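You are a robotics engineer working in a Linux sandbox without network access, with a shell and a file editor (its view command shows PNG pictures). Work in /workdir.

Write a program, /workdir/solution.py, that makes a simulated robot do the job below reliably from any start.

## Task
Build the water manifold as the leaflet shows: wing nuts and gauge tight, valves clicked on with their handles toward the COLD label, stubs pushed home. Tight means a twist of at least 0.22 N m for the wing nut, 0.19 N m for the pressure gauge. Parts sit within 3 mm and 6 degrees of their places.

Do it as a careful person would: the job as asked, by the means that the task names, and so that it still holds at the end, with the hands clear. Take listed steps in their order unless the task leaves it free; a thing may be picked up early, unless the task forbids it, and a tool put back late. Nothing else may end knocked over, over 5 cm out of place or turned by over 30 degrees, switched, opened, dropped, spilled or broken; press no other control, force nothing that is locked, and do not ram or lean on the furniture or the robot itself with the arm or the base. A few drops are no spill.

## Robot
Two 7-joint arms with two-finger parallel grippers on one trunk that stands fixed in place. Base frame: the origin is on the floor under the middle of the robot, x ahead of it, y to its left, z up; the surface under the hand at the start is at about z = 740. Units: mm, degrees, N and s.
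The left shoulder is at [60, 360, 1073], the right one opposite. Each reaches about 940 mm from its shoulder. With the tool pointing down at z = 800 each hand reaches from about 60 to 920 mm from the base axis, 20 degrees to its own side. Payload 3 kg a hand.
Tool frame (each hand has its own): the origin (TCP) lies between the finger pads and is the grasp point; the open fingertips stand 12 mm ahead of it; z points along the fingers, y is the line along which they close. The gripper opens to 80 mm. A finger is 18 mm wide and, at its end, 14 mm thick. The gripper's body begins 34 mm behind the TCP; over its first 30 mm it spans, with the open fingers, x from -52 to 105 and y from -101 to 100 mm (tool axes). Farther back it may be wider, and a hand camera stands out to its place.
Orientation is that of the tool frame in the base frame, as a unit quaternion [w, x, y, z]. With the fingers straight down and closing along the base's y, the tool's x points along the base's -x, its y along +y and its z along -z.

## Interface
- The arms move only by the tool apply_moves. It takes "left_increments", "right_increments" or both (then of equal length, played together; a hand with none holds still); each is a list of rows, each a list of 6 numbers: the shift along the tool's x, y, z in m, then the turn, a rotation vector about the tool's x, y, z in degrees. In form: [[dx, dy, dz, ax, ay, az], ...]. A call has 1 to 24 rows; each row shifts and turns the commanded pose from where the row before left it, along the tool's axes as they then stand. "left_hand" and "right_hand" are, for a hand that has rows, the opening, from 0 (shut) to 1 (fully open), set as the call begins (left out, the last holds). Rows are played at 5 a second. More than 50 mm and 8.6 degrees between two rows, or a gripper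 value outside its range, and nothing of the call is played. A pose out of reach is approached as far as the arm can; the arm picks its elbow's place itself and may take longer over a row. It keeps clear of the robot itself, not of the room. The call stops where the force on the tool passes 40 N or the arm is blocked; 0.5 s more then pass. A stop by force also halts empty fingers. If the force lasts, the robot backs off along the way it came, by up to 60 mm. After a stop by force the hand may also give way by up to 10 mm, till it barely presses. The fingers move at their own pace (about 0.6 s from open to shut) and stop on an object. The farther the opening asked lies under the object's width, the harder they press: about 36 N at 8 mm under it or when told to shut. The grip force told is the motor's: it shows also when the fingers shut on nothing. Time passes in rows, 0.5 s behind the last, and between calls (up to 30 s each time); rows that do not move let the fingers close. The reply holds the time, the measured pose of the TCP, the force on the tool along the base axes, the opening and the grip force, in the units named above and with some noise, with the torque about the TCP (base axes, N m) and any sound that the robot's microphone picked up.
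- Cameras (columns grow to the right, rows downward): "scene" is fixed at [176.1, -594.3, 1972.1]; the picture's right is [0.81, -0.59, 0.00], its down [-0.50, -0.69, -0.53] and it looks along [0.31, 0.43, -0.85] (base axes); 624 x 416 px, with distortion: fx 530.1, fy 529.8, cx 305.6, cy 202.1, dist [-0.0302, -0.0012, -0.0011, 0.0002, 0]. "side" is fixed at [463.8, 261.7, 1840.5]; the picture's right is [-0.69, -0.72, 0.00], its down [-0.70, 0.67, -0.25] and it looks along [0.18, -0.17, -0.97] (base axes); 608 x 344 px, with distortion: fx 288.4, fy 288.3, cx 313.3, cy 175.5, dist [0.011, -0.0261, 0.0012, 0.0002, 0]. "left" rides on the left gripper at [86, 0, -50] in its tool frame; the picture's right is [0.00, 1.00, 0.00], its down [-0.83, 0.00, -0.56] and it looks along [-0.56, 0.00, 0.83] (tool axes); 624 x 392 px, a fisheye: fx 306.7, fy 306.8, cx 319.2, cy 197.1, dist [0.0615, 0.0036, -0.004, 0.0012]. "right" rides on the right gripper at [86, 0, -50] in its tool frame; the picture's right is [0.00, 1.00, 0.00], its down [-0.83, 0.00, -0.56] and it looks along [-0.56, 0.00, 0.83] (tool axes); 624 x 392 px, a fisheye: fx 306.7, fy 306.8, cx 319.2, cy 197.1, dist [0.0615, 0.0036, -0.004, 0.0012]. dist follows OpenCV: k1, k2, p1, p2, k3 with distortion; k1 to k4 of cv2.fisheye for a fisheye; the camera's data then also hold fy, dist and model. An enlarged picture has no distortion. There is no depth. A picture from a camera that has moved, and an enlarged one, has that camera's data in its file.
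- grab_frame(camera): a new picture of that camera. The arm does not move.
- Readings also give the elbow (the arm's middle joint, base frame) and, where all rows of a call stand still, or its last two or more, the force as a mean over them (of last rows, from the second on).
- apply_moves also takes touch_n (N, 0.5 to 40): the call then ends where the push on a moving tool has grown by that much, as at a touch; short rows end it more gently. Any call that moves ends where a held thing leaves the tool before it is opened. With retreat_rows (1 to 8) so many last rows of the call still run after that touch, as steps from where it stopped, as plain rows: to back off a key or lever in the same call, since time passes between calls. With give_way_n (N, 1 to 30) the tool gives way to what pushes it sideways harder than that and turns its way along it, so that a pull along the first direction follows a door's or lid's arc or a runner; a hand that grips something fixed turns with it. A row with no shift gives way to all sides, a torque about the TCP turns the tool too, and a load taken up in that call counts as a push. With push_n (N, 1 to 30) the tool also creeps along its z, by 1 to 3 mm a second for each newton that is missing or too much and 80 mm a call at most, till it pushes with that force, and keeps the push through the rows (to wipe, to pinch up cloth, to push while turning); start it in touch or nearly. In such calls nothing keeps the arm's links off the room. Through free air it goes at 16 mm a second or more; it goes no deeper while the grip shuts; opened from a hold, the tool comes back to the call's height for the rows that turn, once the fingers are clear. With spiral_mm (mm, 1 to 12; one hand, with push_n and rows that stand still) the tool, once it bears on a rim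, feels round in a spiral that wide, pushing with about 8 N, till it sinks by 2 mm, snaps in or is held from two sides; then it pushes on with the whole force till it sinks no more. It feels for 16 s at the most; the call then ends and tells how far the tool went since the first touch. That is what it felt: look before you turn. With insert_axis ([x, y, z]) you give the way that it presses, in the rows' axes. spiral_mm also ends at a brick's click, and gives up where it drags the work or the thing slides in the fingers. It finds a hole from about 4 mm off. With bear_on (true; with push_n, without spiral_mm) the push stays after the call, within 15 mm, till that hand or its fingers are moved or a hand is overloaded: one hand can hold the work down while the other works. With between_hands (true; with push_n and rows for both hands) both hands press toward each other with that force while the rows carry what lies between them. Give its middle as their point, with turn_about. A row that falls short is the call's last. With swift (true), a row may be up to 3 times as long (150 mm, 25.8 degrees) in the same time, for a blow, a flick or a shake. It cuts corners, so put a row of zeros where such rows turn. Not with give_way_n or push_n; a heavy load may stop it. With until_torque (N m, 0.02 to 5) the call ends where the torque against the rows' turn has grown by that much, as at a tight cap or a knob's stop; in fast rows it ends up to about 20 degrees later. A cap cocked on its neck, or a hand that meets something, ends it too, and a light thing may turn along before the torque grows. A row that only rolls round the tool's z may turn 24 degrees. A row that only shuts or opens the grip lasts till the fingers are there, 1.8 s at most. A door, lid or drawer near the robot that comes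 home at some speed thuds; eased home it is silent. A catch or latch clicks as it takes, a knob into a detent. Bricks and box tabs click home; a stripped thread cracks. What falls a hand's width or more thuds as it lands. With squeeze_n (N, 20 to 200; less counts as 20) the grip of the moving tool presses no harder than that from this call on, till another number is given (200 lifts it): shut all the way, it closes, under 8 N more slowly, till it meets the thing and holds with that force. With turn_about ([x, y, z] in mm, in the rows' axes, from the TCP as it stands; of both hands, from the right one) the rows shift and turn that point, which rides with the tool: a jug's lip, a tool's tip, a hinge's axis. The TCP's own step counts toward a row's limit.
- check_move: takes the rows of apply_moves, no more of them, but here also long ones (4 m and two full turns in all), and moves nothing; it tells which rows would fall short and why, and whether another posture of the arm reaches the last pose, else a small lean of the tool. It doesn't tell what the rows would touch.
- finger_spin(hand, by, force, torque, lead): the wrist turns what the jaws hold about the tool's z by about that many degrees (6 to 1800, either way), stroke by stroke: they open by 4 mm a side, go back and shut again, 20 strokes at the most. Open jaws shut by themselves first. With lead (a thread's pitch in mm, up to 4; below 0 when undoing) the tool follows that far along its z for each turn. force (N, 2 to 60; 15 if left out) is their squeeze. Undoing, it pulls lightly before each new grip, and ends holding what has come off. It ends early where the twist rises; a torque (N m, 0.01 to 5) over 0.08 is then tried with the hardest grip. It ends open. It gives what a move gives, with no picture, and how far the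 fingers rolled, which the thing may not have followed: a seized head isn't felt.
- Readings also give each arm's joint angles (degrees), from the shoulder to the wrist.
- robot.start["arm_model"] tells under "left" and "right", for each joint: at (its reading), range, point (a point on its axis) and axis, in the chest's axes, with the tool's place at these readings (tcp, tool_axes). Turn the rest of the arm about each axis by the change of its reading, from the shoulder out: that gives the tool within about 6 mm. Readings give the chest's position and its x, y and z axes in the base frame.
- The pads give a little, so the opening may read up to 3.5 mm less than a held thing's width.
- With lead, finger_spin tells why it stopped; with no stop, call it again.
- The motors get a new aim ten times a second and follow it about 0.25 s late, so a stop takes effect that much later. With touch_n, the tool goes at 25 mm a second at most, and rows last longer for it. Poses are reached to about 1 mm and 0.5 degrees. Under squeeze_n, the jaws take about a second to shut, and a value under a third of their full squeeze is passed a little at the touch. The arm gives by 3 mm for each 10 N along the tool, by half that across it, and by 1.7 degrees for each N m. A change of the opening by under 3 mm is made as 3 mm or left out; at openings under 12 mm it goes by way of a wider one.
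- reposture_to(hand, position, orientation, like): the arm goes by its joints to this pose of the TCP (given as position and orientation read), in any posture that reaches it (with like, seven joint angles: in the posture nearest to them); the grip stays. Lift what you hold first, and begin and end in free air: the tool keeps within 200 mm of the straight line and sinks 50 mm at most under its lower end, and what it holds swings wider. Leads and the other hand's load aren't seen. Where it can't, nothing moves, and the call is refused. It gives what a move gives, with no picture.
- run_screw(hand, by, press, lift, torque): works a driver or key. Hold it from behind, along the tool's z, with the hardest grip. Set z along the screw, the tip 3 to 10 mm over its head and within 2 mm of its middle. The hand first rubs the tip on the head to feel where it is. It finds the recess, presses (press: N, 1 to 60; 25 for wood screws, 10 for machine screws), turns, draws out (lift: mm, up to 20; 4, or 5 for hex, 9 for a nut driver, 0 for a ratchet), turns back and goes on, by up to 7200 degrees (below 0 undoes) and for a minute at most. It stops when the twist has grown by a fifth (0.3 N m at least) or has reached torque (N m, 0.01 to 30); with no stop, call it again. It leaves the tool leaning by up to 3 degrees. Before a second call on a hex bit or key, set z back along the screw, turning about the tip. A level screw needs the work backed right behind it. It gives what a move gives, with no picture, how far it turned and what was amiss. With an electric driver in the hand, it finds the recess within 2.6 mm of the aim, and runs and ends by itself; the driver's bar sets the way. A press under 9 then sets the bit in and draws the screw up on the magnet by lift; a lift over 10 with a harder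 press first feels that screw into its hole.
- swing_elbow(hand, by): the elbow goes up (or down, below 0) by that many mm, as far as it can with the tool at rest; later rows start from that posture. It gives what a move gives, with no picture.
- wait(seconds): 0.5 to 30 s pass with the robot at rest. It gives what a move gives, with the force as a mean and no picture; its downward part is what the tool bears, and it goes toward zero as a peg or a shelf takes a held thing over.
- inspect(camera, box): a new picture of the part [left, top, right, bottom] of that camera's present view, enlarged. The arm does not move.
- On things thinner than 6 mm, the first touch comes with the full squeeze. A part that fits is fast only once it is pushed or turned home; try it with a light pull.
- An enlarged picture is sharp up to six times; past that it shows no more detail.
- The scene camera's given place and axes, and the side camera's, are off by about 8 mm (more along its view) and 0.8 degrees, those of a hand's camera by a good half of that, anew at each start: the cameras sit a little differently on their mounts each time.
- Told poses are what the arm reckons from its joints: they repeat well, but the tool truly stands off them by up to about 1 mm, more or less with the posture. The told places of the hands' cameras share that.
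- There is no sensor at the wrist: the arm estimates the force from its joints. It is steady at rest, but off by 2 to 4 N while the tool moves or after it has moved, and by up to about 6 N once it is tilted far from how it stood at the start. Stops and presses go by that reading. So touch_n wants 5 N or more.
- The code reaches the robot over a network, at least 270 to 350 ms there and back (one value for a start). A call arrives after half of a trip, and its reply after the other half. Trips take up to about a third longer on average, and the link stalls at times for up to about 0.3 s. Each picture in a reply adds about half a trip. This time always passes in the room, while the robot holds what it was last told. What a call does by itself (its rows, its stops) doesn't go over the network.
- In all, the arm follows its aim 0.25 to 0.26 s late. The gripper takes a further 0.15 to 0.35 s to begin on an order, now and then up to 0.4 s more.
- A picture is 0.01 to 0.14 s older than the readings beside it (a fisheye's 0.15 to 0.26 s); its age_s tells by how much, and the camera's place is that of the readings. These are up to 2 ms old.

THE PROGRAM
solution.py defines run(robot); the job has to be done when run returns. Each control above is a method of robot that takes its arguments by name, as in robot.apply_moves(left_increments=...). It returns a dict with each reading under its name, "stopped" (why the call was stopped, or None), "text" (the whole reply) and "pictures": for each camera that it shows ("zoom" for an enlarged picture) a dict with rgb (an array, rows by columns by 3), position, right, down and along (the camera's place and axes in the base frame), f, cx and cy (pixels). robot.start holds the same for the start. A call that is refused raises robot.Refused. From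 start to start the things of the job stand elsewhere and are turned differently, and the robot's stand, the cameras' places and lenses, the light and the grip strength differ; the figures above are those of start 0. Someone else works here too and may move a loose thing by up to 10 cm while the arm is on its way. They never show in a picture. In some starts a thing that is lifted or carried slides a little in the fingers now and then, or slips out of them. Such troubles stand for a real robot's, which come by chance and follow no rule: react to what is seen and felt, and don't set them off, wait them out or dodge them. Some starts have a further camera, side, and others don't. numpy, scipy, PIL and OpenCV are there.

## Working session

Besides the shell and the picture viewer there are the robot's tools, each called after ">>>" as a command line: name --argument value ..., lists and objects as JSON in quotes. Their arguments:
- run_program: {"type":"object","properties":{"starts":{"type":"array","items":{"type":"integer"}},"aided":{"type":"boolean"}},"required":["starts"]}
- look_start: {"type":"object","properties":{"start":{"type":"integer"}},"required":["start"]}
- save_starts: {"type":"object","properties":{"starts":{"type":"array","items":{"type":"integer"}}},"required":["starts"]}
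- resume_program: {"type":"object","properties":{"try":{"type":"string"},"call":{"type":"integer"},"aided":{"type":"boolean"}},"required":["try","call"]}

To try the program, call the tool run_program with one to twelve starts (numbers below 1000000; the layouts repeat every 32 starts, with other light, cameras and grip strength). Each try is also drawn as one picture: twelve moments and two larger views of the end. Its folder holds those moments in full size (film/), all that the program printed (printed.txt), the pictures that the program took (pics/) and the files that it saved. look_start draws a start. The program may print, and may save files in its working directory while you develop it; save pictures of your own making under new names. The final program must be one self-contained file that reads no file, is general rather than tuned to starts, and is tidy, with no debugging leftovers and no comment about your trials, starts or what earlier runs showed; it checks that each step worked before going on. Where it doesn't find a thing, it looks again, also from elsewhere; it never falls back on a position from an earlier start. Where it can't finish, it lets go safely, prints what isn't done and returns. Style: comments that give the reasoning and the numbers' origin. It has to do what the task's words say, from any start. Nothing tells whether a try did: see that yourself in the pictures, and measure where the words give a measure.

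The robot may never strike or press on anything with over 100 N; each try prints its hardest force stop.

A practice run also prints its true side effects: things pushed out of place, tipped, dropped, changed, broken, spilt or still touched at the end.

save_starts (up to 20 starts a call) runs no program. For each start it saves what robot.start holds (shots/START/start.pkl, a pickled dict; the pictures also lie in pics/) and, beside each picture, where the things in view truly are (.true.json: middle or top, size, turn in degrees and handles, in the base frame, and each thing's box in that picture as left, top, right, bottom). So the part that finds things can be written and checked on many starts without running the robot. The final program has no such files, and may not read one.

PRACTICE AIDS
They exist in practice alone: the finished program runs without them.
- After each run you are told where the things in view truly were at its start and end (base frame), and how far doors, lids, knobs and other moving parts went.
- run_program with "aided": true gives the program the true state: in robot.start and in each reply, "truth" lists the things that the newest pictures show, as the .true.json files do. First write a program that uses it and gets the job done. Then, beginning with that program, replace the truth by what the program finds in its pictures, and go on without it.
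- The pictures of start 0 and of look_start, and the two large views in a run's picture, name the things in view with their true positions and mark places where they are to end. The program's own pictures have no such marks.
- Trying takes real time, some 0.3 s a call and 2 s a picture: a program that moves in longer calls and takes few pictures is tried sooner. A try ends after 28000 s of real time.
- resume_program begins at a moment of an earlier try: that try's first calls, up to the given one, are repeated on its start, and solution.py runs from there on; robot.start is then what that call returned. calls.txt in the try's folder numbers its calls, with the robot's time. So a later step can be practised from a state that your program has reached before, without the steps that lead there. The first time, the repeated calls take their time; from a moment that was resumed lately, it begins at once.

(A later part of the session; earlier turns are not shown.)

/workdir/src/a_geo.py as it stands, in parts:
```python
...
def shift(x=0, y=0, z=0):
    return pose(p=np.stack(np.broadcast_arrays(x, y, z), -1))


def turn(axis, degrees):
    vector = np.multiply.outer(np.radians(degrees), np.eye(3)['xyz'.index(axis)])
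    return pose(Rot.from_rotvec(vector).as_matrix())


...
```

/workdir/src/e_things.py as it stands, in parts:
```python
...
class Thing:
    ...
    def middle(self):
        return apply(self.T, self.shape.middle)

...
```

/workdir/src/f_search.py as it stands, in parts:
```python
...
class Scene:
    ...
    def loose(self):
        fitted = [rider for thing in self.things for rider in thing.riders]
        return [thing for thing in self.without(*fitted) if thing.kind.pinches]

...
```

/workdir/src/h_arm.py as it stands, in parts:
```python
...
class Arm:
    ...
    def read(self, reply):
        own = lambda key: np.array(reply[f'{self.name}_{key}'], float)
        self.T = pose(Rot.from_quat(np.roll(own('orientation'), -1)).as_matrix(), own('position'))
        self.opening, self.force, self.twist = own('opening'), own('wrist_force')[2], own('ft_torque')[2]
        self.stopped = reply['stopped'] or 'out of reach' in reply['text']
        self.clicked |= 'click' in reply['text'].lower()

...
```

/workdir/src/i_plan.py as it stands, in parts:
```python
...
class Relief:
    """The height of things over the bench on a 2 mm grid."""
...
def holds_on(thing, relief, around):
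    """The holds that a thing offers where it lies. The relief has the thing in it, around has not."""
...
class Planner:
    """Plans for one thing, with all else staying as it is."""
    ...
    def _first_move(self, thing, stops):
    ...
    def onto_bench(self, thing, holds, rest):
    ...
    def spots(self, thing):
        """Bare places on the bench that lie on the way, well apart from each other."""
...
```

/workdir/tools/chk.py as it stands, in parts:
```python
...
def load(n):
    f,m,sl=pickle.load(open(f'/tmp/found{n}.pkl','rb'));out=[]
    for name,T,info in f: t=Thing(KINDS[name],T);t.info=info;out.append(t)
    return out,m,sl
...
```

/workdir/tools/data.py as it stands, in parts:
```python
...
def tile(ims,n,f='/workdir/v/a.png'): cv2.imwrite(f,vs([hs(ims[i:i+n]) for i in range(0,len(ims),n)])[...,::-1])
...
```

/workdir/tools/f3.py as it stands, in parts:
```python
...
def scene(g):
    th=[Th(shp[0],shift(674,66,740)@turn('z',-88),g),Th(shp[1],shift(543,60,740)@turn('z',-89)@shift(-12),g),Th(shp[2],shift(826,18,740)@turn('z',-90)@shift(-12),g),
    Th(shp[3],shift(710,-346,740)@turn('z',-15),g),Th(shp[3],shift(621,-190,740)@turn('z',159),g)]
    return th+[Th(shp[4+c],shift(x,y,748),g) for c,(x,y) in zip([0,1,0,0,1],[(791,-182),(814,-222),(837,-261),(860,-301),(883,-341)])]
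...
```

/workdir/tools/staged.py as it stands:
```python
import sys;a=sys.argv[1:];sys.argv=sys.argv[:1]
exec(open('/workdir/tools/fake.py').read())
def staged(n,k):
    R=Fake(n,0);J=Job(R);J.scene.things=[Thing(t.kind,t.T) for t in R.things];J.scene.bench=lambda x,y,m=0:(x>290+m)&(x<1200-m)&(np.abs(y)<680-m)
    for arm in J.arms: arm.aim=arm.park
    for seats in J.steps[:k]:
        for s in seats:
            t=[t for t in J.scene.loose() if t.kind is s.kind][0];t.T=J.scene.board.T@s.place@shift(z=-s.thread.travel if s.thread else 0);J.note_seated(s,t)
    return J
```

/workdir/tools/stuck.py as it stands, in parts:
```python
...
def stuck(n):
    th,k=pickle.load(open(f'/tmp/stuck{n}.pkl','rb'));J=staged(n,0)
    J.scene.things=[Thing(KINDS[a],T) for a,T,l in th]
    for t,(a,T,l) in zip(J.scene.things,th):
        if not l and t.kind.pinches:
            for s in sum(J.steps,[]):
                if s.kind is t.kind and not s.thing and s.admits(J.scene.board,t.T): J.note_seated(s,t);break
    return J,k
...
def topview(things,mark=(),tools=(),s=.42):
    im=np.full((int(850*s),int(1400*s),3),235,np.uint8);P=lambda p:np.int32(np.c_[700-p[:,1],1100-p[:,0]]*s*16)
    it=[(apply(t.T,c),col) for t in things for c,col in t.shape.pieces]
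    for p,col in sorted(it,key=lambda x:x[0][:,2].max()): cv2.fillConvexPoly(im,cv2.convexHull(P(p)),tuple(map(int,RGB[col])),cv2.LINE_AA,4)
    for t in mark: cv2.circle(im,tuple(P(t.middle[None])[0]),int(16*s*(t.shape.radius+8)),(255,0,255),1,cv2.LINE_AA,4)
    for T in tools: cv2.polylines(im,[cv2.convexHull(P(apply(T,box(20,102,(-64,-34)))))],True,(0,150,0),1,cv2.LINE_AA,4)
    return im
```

View /workdir/v/a.png

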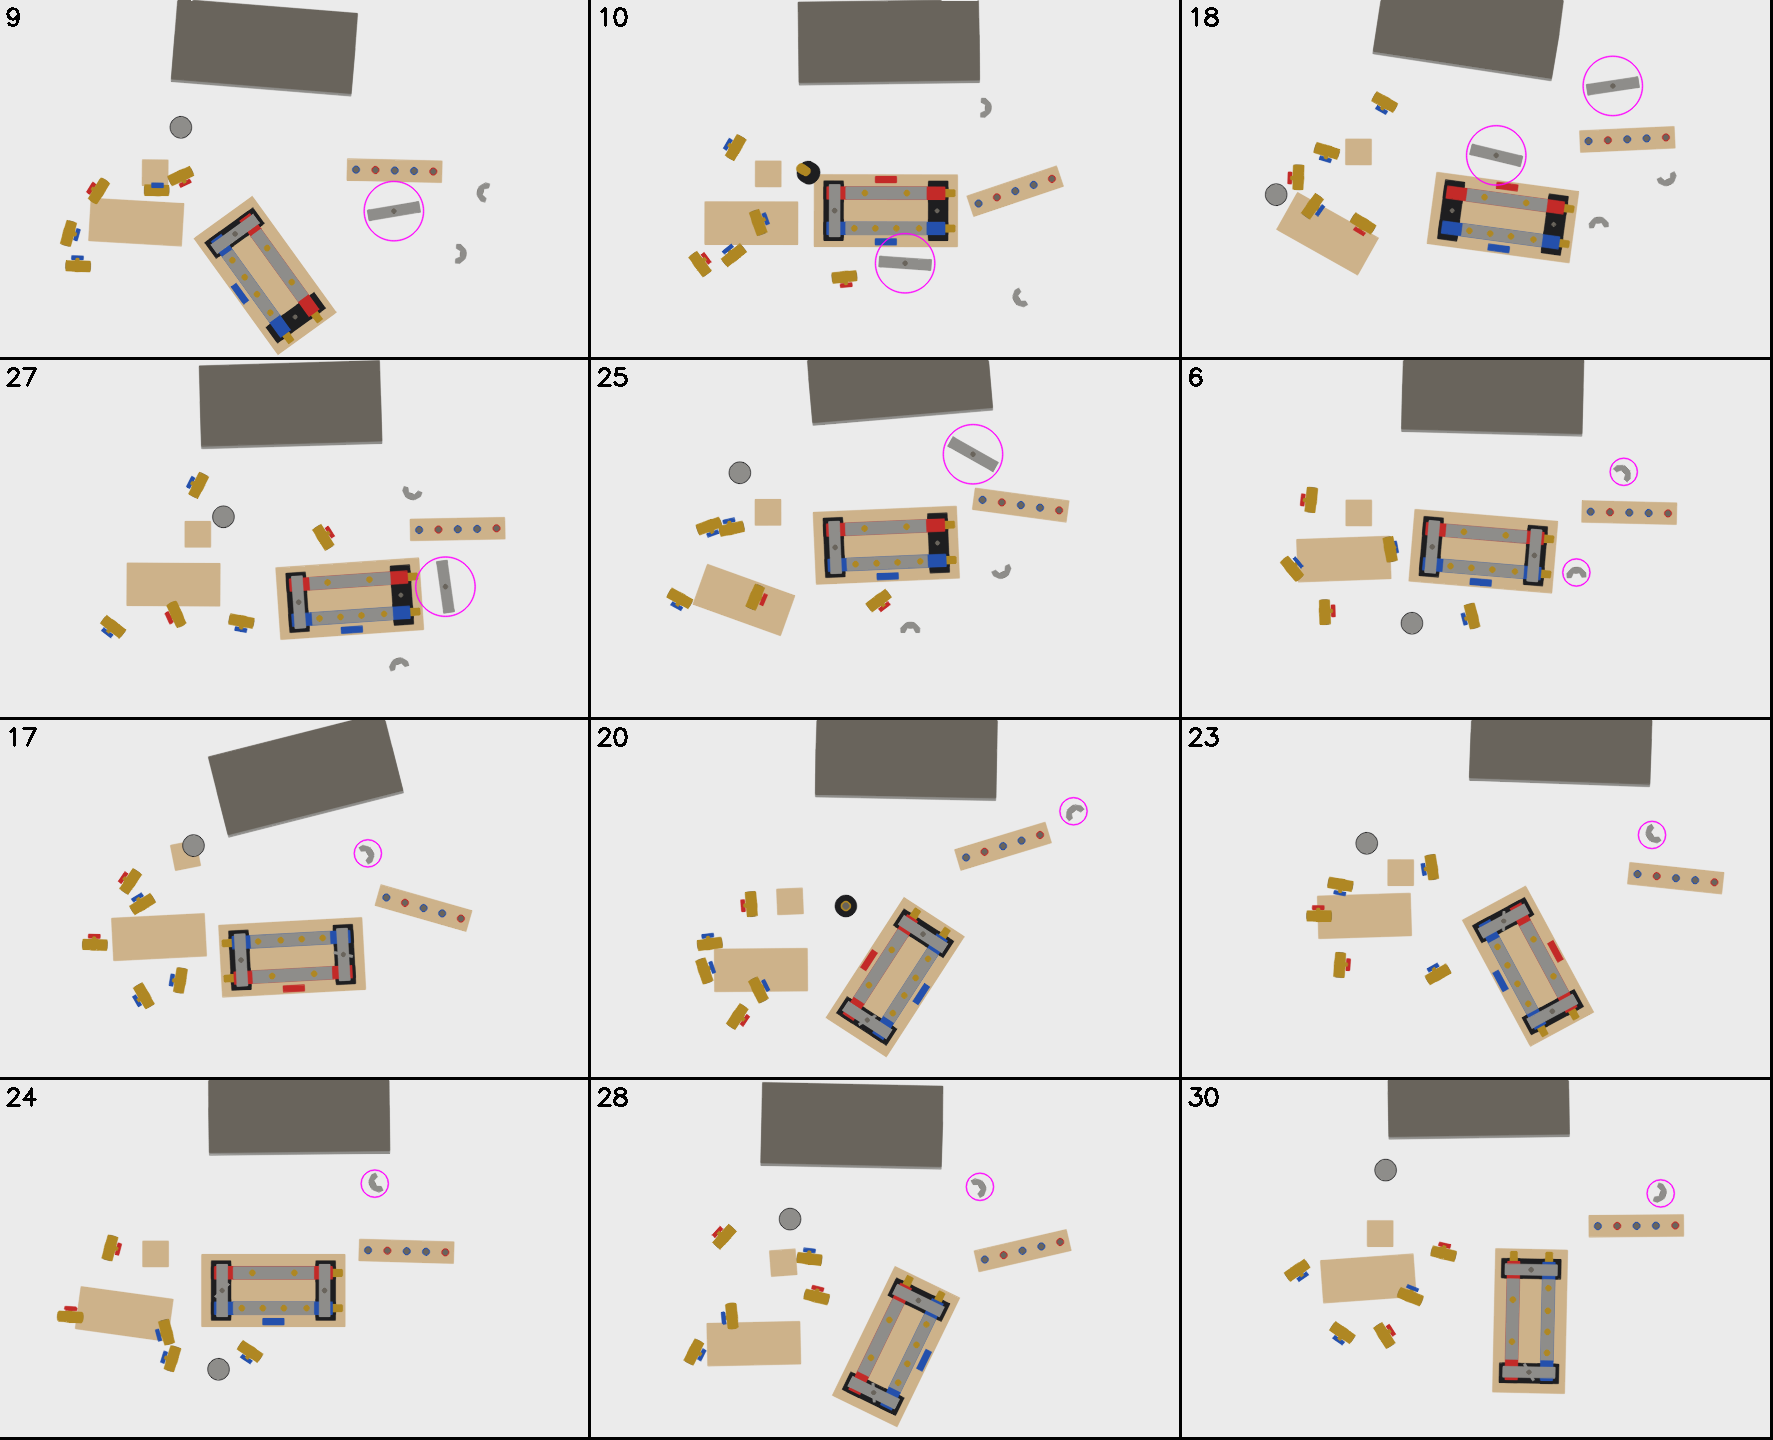

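```bash
cd /workdir; cat > /tmp/t.py <<'E'
import sys;N=list(map(int,sys.argv[1:]));sys.argv=sys.argv[:1]
exec(open('/workdir/tools/stuck.py').read())
ims=[]
for n in N:
    J,k=stuck(n);seats=[s for s in J.steps[k] if not s.thing];ks=[s.kind for s in seats]
    T=[t for t in J.scene.loose() if t.kind in ks]
    im=topview(J.scene.things,T);cv2.putText(im,str(n),(5,25),0,.8,(0,0,0),2);ims.append(im)
    for s in seats:
      for t in T:
        if t.kind is not s.kind: continue
        P=Planner(J.scene,J.arms,t,s);sp=P.spots(t);H=holds_on(t,Relief([t],P.around),P.around)
        up=[]
        for yaw in (0,90,180,270):
            u=Thing(t.kind,sp[0]@turn('z',yaw)@shift(z=TABLE)@t.kind.rests[0]);m=P._first_move(u,0);up.append('%s%.1f'%(m.arm.name[0],m.cost) if m else '-')
        print(n,s.name,t.middle.round(),'spot',sp[0][:2,3],len(sp),'upright->seat',up,'first stage',[len(list(itertools.islice(P.onto_bench(t,H,r),30))) for r in t.kind.rests])
tile(ims,3)
E
python3 /tmp/t.py 1 2 3 4 7 11 14 22 31
```

```text
1 hot valve 1 [593. 397. 756.] spot [725.  75.] 10 upright->seat ['l2.0', 'l2.9', 'l2.1', 'l1.6'] first stage [0, 0, 13]
1 hot valve 1 [651. 385. 752.] spot [725.  75.] 10 upright->seat ['l2.0', 'l2.9', 'l2.1', 'l1.6'] first stage [0, 0, 15]
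1 hot valve 2 [593. 397. 756.] spot [725. -15.] 10 upright->seat ['r2.2', 'l3.0', 'r2.1', 'r1.8'] first stage [0, 0, 9]
1 hot valve 2 [651. 385. 752.] spot [725. -15.] 10 upright->seat ['r2.2', 'l3.0', 'r2.1', 'r1.8'] first stage [0, 0, 12]
2 gauge [624. 343. 775.] spot [455. 165.] 10 upright->seat ['l1.7', 'l1.7', 'l1.7', 'l1.7'] first stage [0, 9, 0, 0]
3 cold valve 3 [462. 195. 751.] spot [455. 150.] 10 upright->seat ['r4.0', 'r3.4', '-', 'r3.3'] first stage [0, 0, 11]
3 hot valve 2 [586. 431. 761.] spot [545. 150.] 10 upright->seat ['l3.2', 'r3.2', 'l1.6', 'l2.5'] first stage [0, 0, 12]
4 hot valve 2 [565. 602. 751.] spot [740. 180.] 10 upright->seat ['l1.9', 'l3.1', 'l2.1', 'l1.3'] first stage [0, 0, 14]
7 cold valve 3 [492. 518. 755.] spot [455. 240.] 10 upright->seat ['l4.6', 'r3.6', 'r4.2', 'r4.0'] first stage [0, 0, 0]
7 hot valve 2 [483. 468. 752.] spot [425. 225.] 10 upright->seat ['r3.9', 'r3.7', 'r2.1', 'r3.5'] first stage [0, 0, 12]
11 cold valve 3 [445. 128. 752.] spot [515.  60.] 10 upright->seat ['r3.9', 'l4.0', 'l3.3', 'r3.3'] first stage [0, 0, 9]
11 hot valve 2 [626. 293. 752.] spot [515.  60.] 10 upright->seat ['l4.3', 'l2.9', 'l1.9', 'l3.8'] first stage [0, 0, 15]
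14 cold valve 3 [623. 244. 752.] spot [620. 135.] 10 upright->seat ['l3.9', 'l3.6', 'l3.4', 'l3.3'] first stage [0, 0, 10]
14 hot valve 2 [423. 171. 752.] spot [380. 150.] 10 upright->seat ['r3.9', 'r3.3', 'r1.8', 'r2.7'] first stage [0, 0, 8]
22 cold valve 3 [549. 446. 761.] spot [455. 165.] 10 upright->seat ['r3.9', 'r4.4', 'l3.9', 'r3.5'] first stage [0, 0, 13]
31 cold valve 2 [463. 213. 751.] spot [500. 195.] 10 upright->seat ['l3.3', 'l2.7', 'l2.3', 'r3.5'] first stage [0, 0, 17]
31 cold valve 2 [565. 303. 761.] spot [545. 180.] 10 upright->seat ['l3.0', 'l2.6', 'l1.8', 'l2.7'] first stage [0, 0, 11]
31 cold valve 3 [463. 213. 751.] spot [455. 210.] 10 upright->seat ['r3.9', 'r3.2', 'r2.7', 'r3.5'] first stage [0, 0, 15]
31 cold valve 3 [565. 303. 761.] spot [545. 180.] 10 upright->seat ['l3.8', 'l3.1', 'l2.3', 'l3.5'] first stage [0, 0, 10]
31 hot valve 2 [502. 399. 757.] spot [545. 180.] 10 upright->seat ['l3.2', 'l2.6', 'l1.6', 'l2.4'] first stage [0, 0, 15]
```

View /workdir/v/a.png

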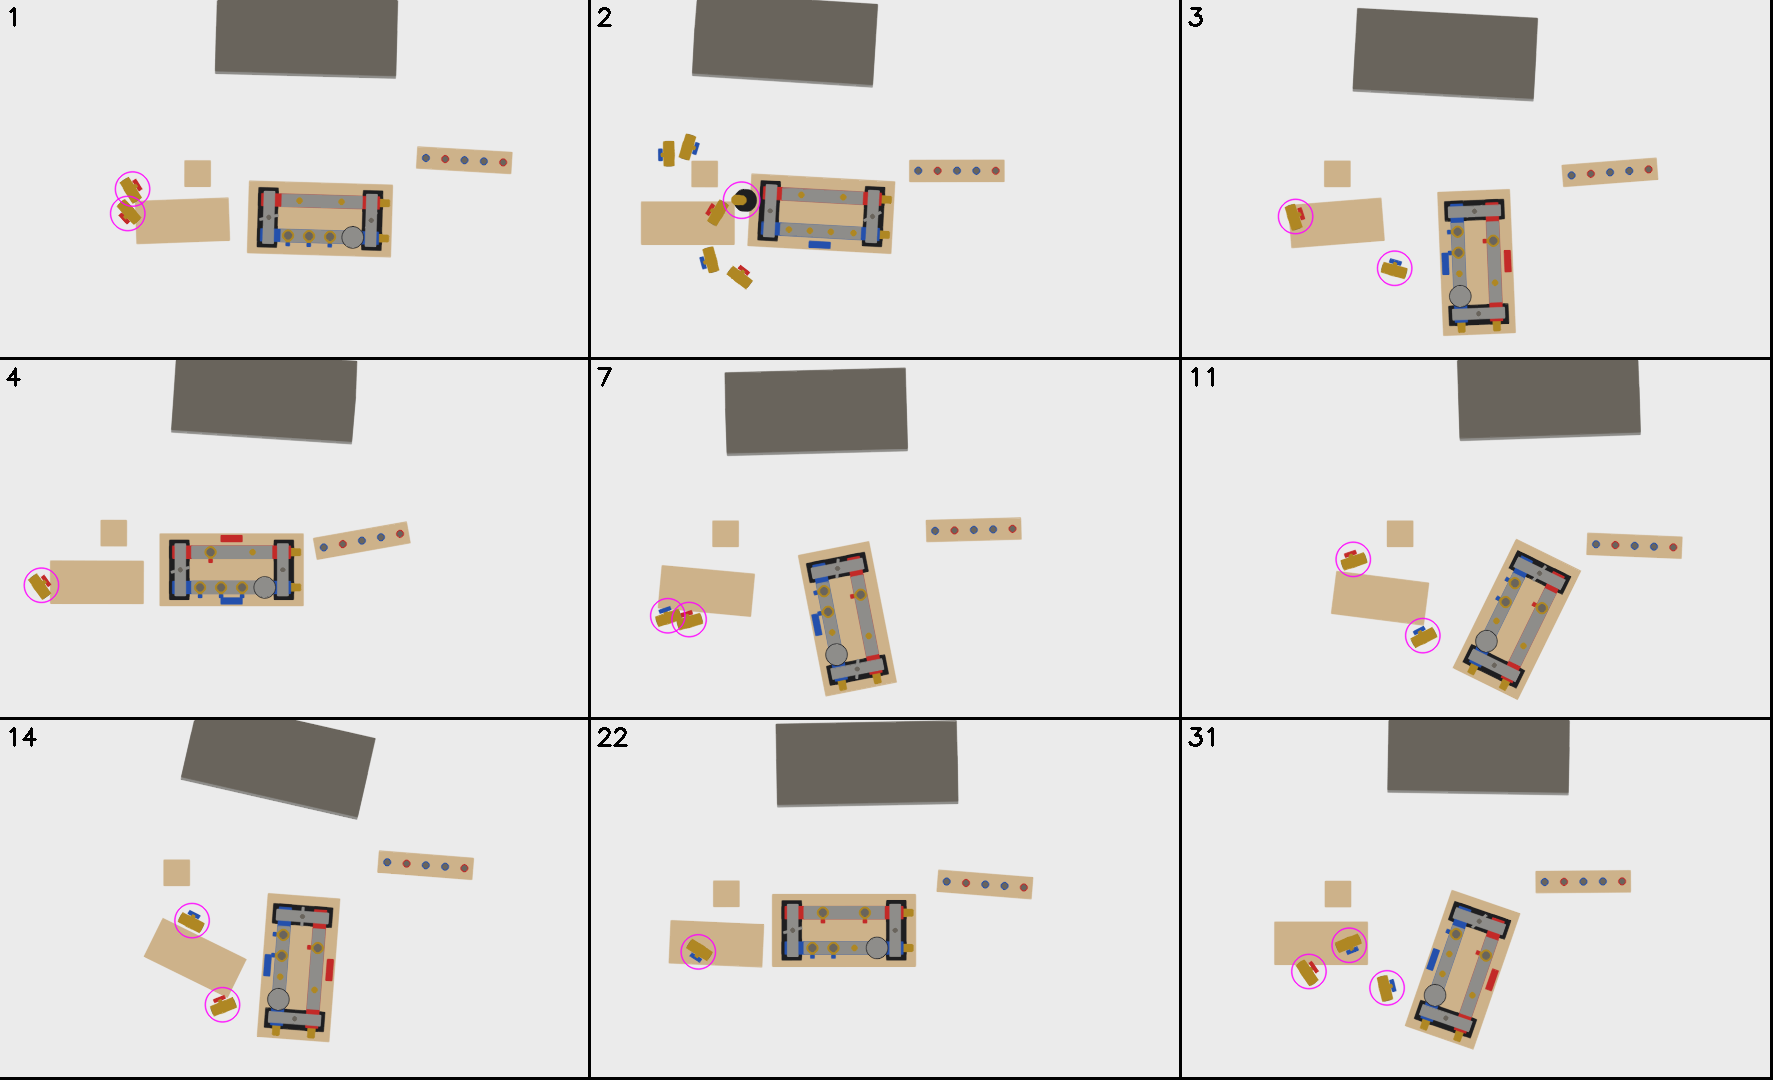

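```bash
cd /workdir; ls runs | tr '\n' ' '; ls runs/012*; head -5 runs/012*/calls.txt | cut -c1-400; grep -l "q \|joint" runs/*/printed.txt; cat src/x2.py | head -50; python3 - <<'E'
import pickle,numpy as np
s=pickle.load(open('/workdir/shots/0/start.pkl','rb'))
for h in('left','right'):
    for k,v in s['arm_model'][h].items(): print(h,k,np.round(v,3).tolist())
E
```

```text
002_start1 004_start2 005_start2 006_start2 007_start0 007_start1 007_start10 007_start11 007_start2 007_start3 007_start4 007_start5 007_start6 007_start7 007_start8 007_start9 008_start0 009_start0 010_start0 011_start0 012_start0 013_start0 014_start0 015_start0 016_start0 017_start0 018_start0 019_start0 020_start0 021_start0 022_start0 023_start0 024_start0 025_start44 025_start45 025_start46 025_start47 025_start48 025_start49 025_start50 025_start51 025_start52 025_start53 025_start54 025_start55 026_start56 026_start57 026_start58 026_start59 026_start60 026_start61 026_start62 026_start63 calls.txt
film
film.png
hot_done.png
hot_held.png
hot_pick.png
pics
printed.txt
solution.py
strap0_done.png
strap0_held.png
strap0_pick.png
strap1_done.png
strap1_held.png
strap1_pick.png
1 2.6 s reposture_to
2 4.5 s reposture_to
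3 4.9 s inspect
4 7.0 s apply_moves
5 8.8 s apply_moves
runs/005_start2/printed.txt
runs/010_start0/printed.txt
runs/014_start0/printed.txt
runs/015_start0/printed.txt
import pickle
np.set_printoptions(precision=2,suppress=True,linewidth=170)
SIGN={'left':1,'right':-1}
def best_q(arm,T):
    ch=arm.chain;s=SIGN[arm.name];az=np.degrees(np.arctan2(T[1,3]-360*s,T[0,3]-60))*-s
    seeds=np.radians([[az*.6,10,az*.4,120,0,60,q7] for q7 in(-170,-90,-10,70)])
    q,ok=ch.solve(np.repeat(T[None],4,0),seeds,80)
    cost=(((q-(ch.lo+ch.hi)/2)/(ch.hi-ch.lo)*2)**4).sum(1)+100*~ok
    return q[cost.argmin()],ok[cost.argmin()]
def rep(arm,T):
    q,ok=best_q(arm,T);assert ok,T
    arm.reposture(T,q)
class Th:
    def __init__(s,shape,T,give=(10,10,.5,.002,.002,.3)): s.shape=shape;s.T=T;s.give=np.array(give,float)
    @property
    def middle(s): return apply(s.T,s.shape.middle)
    def budge(s,step): s.T=nudge(s.T@shift(*s.shape.middle),step)@shift(*-s.shape.middle)
def draw(view,things,name):
    im=view.rgb.copy()
    for t in things:
        if not view.shows(t.middle,t.shape.radius): continue
        s=EdgeSearch(t,view,list(things),1)
        if not s.count: continue
        for u in view.project(s.points)[0]: cv2.circle(im,tuple((u*16).round().astype(int)),int(10),(0,255,0),-1,cv2.LINE_AA,4)
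    cv2.imwrite(name+'.png',im[...,::-1])
def say(arm,tag,full=False):
    print(tag,'p',arm.T[:3,3],'F',arm.force,'M',arm.twist,'open',arm.opening,'stop',arm.stopped)
    if full: print('   ',arm.text.replace('\n',' | '))
def six(A,B): return offset(A,B)*[1,1,1,57.3,57.3,57.3]
def setup(robot,n=0):
    st=pickle.load(open('/workdir/shots/%d/start.pkl'%n,'rb'));robot.start={**robot.start,**{k:st[k] for k in('pictures','arm_model','chest axes','chest position')}}
    L,R=Arm(robot,'left'),Arm(robot,'right')
    L.mount=nudge(np.eye(4),[.44,-3.16,-8.96,*np.radians([-.12,.24,.24])]);R.mount=nudge(np.eye(4),[-.31,-4.69,-5.38,*np.radians([-.06,.02,-.42])])
    return L,R
BOARD=shift(674.6,66.5,740)@turn('z',-87.59)
import re
def say(arm,tag,full=False):
    t=[p for p in arm.text.split('\n') if not re.match(r'(left|right)_|chest|t:|stops so far|right joints|left joints',p)]
    print(tag,'p',arm.T[:3,3],'F',arm.force,'M',arm.twist,'open',arm.opening,*[p[:200] for p in t])
def fixed(shape,T): return Th(shape,T,(3,3,.5,.002,.002,.02))
def assembly():
    return [fixed(board_shape(),BOARD),fixed(manifold_shape(BLUE),BOARD@shift(0,-LANE,24)),fixed(manifold_shape(RED),BOARD@shift(0,LANE,24))]
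def pick(arm,th,tool,width,tag,others=(),hover=55):
    G=inv(tool)@th.T
    arm.move(shift(z=hover)@tool,opening=width+12)
    v=arm.picture(th.middle,th.shape.radius+25);T0=th.T;snap(th,[v],others,8);snap(th,[v],others,4);fit([th],[v],others,slack=.01);draw(v,[th],tag+'_pick');print(tag,'seen',six(T0,th.T),'score %.2f'%edge_score(th,[v],others))
    tool=shift(*(apply(th.T,apply(inv(G),[0,0,0]))-tool[:3,3]))@tool if abs(th.T[2,2])>2 else th.T@inv(G)
    arm.move(shift(z=25)@tool);arm.move(tool,touch_n=8);say(arm,tag+' down')
    arm.rest(opening=0);say(arm,tag+' shut')
    G=inv(arm.aim)@th.T
left at [16.0, -12.22, 6.23, 131.63, 1.49, 60.56, 21.29]
left range [[-164.0, 164.0], [-99.0, 99.0], [-164.0, 164.0], [6.0, 174.0], [-164.0, 164.0], [-33.0, 179.0], [-209.0, 119.0]]
left point [[60.0, 360.0, 0.0], [60.0, 360.0, 0.0], [-4.3, 378.4, 308.8], [70.3, 347.7, 326.2], [418.7, 209.3, 209.1], [418.7, 209.3, 209.1], [500.6, 177.3, 102.1]]
left axis [[0.0, 0.0, -1.0], [0.276, 0.961, 0.0], [0.204, -0.058, -0.977], [0.376, 0.926, 0.023], [-0.811, 0.317, 0.492], [0.364, 0.931, 0.0], [0.0, -0.0, 1.0]]Traceback (most recent call last):
  File "<stdin>", line 4, in <module>
    return _wrapfunc(a, 'round', decimals=decimals, out=out)
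    return _wrapit(obj, method, *args, **kwds)
    result = getattr(arr, method)(*args, **kwds)
numpy._core._exceptions._UFuncOutputCastingError: Cannot cast ufunc 'multiply' output from dtype('float64') to dtype('bool') with casting rule 'same_kind'
```

```bash
cd /workdir; ls runs/012_start0/pics | head -5; cat runs/012_start0/pics/$(ls runs/012_start0/pics | grep json | head -1); echo; tail -3 runs/012_start0/calls.txt; grep -n "text\|sound\|Sound" runs/0{17,18,19,20,21,22,23,24}*/printed.txt | head -5 | cut -c1-300; cat runs/024*/printed.txt | head -20 | cut -c1-300; python3 -c "
import pickle;s=pickle.load(open('/workdir/shots/0/start.pkl','rb'));print(s.keys());print(s['text'])"
```

```text
040_zoom.json
040_zoom.png
050_zoom.json
050_zoom.png
058_zoom.json
{"position": [730.3, -44.8, 833.0], "right": [-0.2589, 0.9659, -0.0021], "down": [0.4182, 0.1141, 0.9012], "along": [0.8707, 0.2324, -0.4334], "f": 324.0, "cx": 157.1, "cy": 318.7, "age_s": 0.195}
77 130.0 s apply_moves
78 130.3 s inspect
79 132.2 s apply_moves
runs/018_start0/printed.txt:4:253.7 ['stopped', 'text', 't', 'stops so far', 'fingers rolled', 'strokes', 'pictures']
runs/018_start0/printed.txt:7:272.9 ['stopped', 'text', 't', 'stops so far', 'fingers rolled', 'strokes', 'pictures']
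runs/018_start0/printed.txt:10:294.5 ['stopped', 'text', 't', 'stops so far', 'fingers rolled', 'strokes', 'pictures']
valve push
[[843.9 841.7 839.5 837.3 835.1 832.9 830.7]
 [844.9 844.9 844.8 844.8 844.9 844.8 843.9]
 [  0.6   5.6  10.5  14.8  21.4  25.4  28.4]]
relax [629.4 138.4 844. ] yaw 92.8 F [-1.8 -0.5  1.7] Mz 0.09 o 22.7
pull
[[844.9 846.9 848.9 850.9]
 [844.4 846.5 848.3 850.6]
 [ -1.9  -2.7  -3.1  -2.6]]
open [629.3 138.5 850.6] yaw 92.8 F [-2.4 -0.4 -1.6] Mz -0.27 o 44.5
stub seen [ 0.85 -0.61  1.82 -1.42 -0.82  0.  ] score 0.66
stub down p [ 813.9 -221.1  833.8] F [ 1.3  3.2 -0.6] M [-0.45  0.06  0.08] open 29.8
stub shut p [ 813.9 -220.9  833.9] F [ 1.6  2.9 -0.3] M [-0.42  0.09  0.1 ] open 15.0
over [630.1 139.5 944.3] yaw 179.8 F [-0.3  3.4 -0.5] Mz -0.02 o 15.0
stub slid (tool axes) [ 2.35 -0.56  0.99  0.42  1.41  1.5 ] score 0.74 aim-told [0.36 0.83 0.67]
valve top tool z 932.0561861691161 [629.77 139.94 791.7 ]
stub push
[[915.6 913.1 910.6 908.1 905.6 903.1 900.6 898.1 895.6 893.1]
 [915.8 913.9 913.8 913.8 913.7 913.7 913.5 913.5 913.4 913.3]
 [ -0.5   1.5   5.3   9.5  12.7  16.5  19.5  23.1  26.7  30.4]]
dict_keys(['stopped', 'text', 't', 'left_position', 'left_orientation', 'left_wrist_force', 'left_ft_torque', 'left_opening', 'left_finger_force', 'left_joint angles', 'left_elbow', 'right_position', 'right_orientation', 'right_wrist_force', 'right_ft_torque', 'right_opening', 'right_finger_force', 'right_joint angles', 'right_elbow', 'chest position', 'chest axes', 'pictures', 'arm_model'])
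t: 0.0
left_position: [500.5, 177.0, 1075.3]
left_orientation: [0.0, 0.001, 1.0, 0.0]
left_wrist_force: [0.0, 0.0, 0.0]
left_ft_torque: [0.0, 0.0, 0.0]
left_opening: 80.0
left_finger_force: 0.0
left_joint angles: [16.0, -12.2, 6.2, 131.6, 1.5, 60.6, 21.3]
left_elbow: [70.0, 348.2, 1399.0]
right_position: [547.0, -273.4, 1014.6]
right_orientation: [0.0, 0.001, 1.0, 0.0]
right_wrist_force: [0.0, 0.0, 0.0]
right_ft_torque: [0.0, 0.0, 0.0]
right_opening: 80.0
right_finger_force: 0.1
right_joint angles: [5.8, -5.1, 4.3, 133.4, 0.5, 51.6, 9.8]
right_elbow: [113.0, -348.1, 1395.2]
chest position: [0.2, 0.1, 1073.0]
chest axes: [[1.0, -0.0004, 0.0], [0.0004, 1.0, 0.0], [0.0, 0.0, 1.0]]
```

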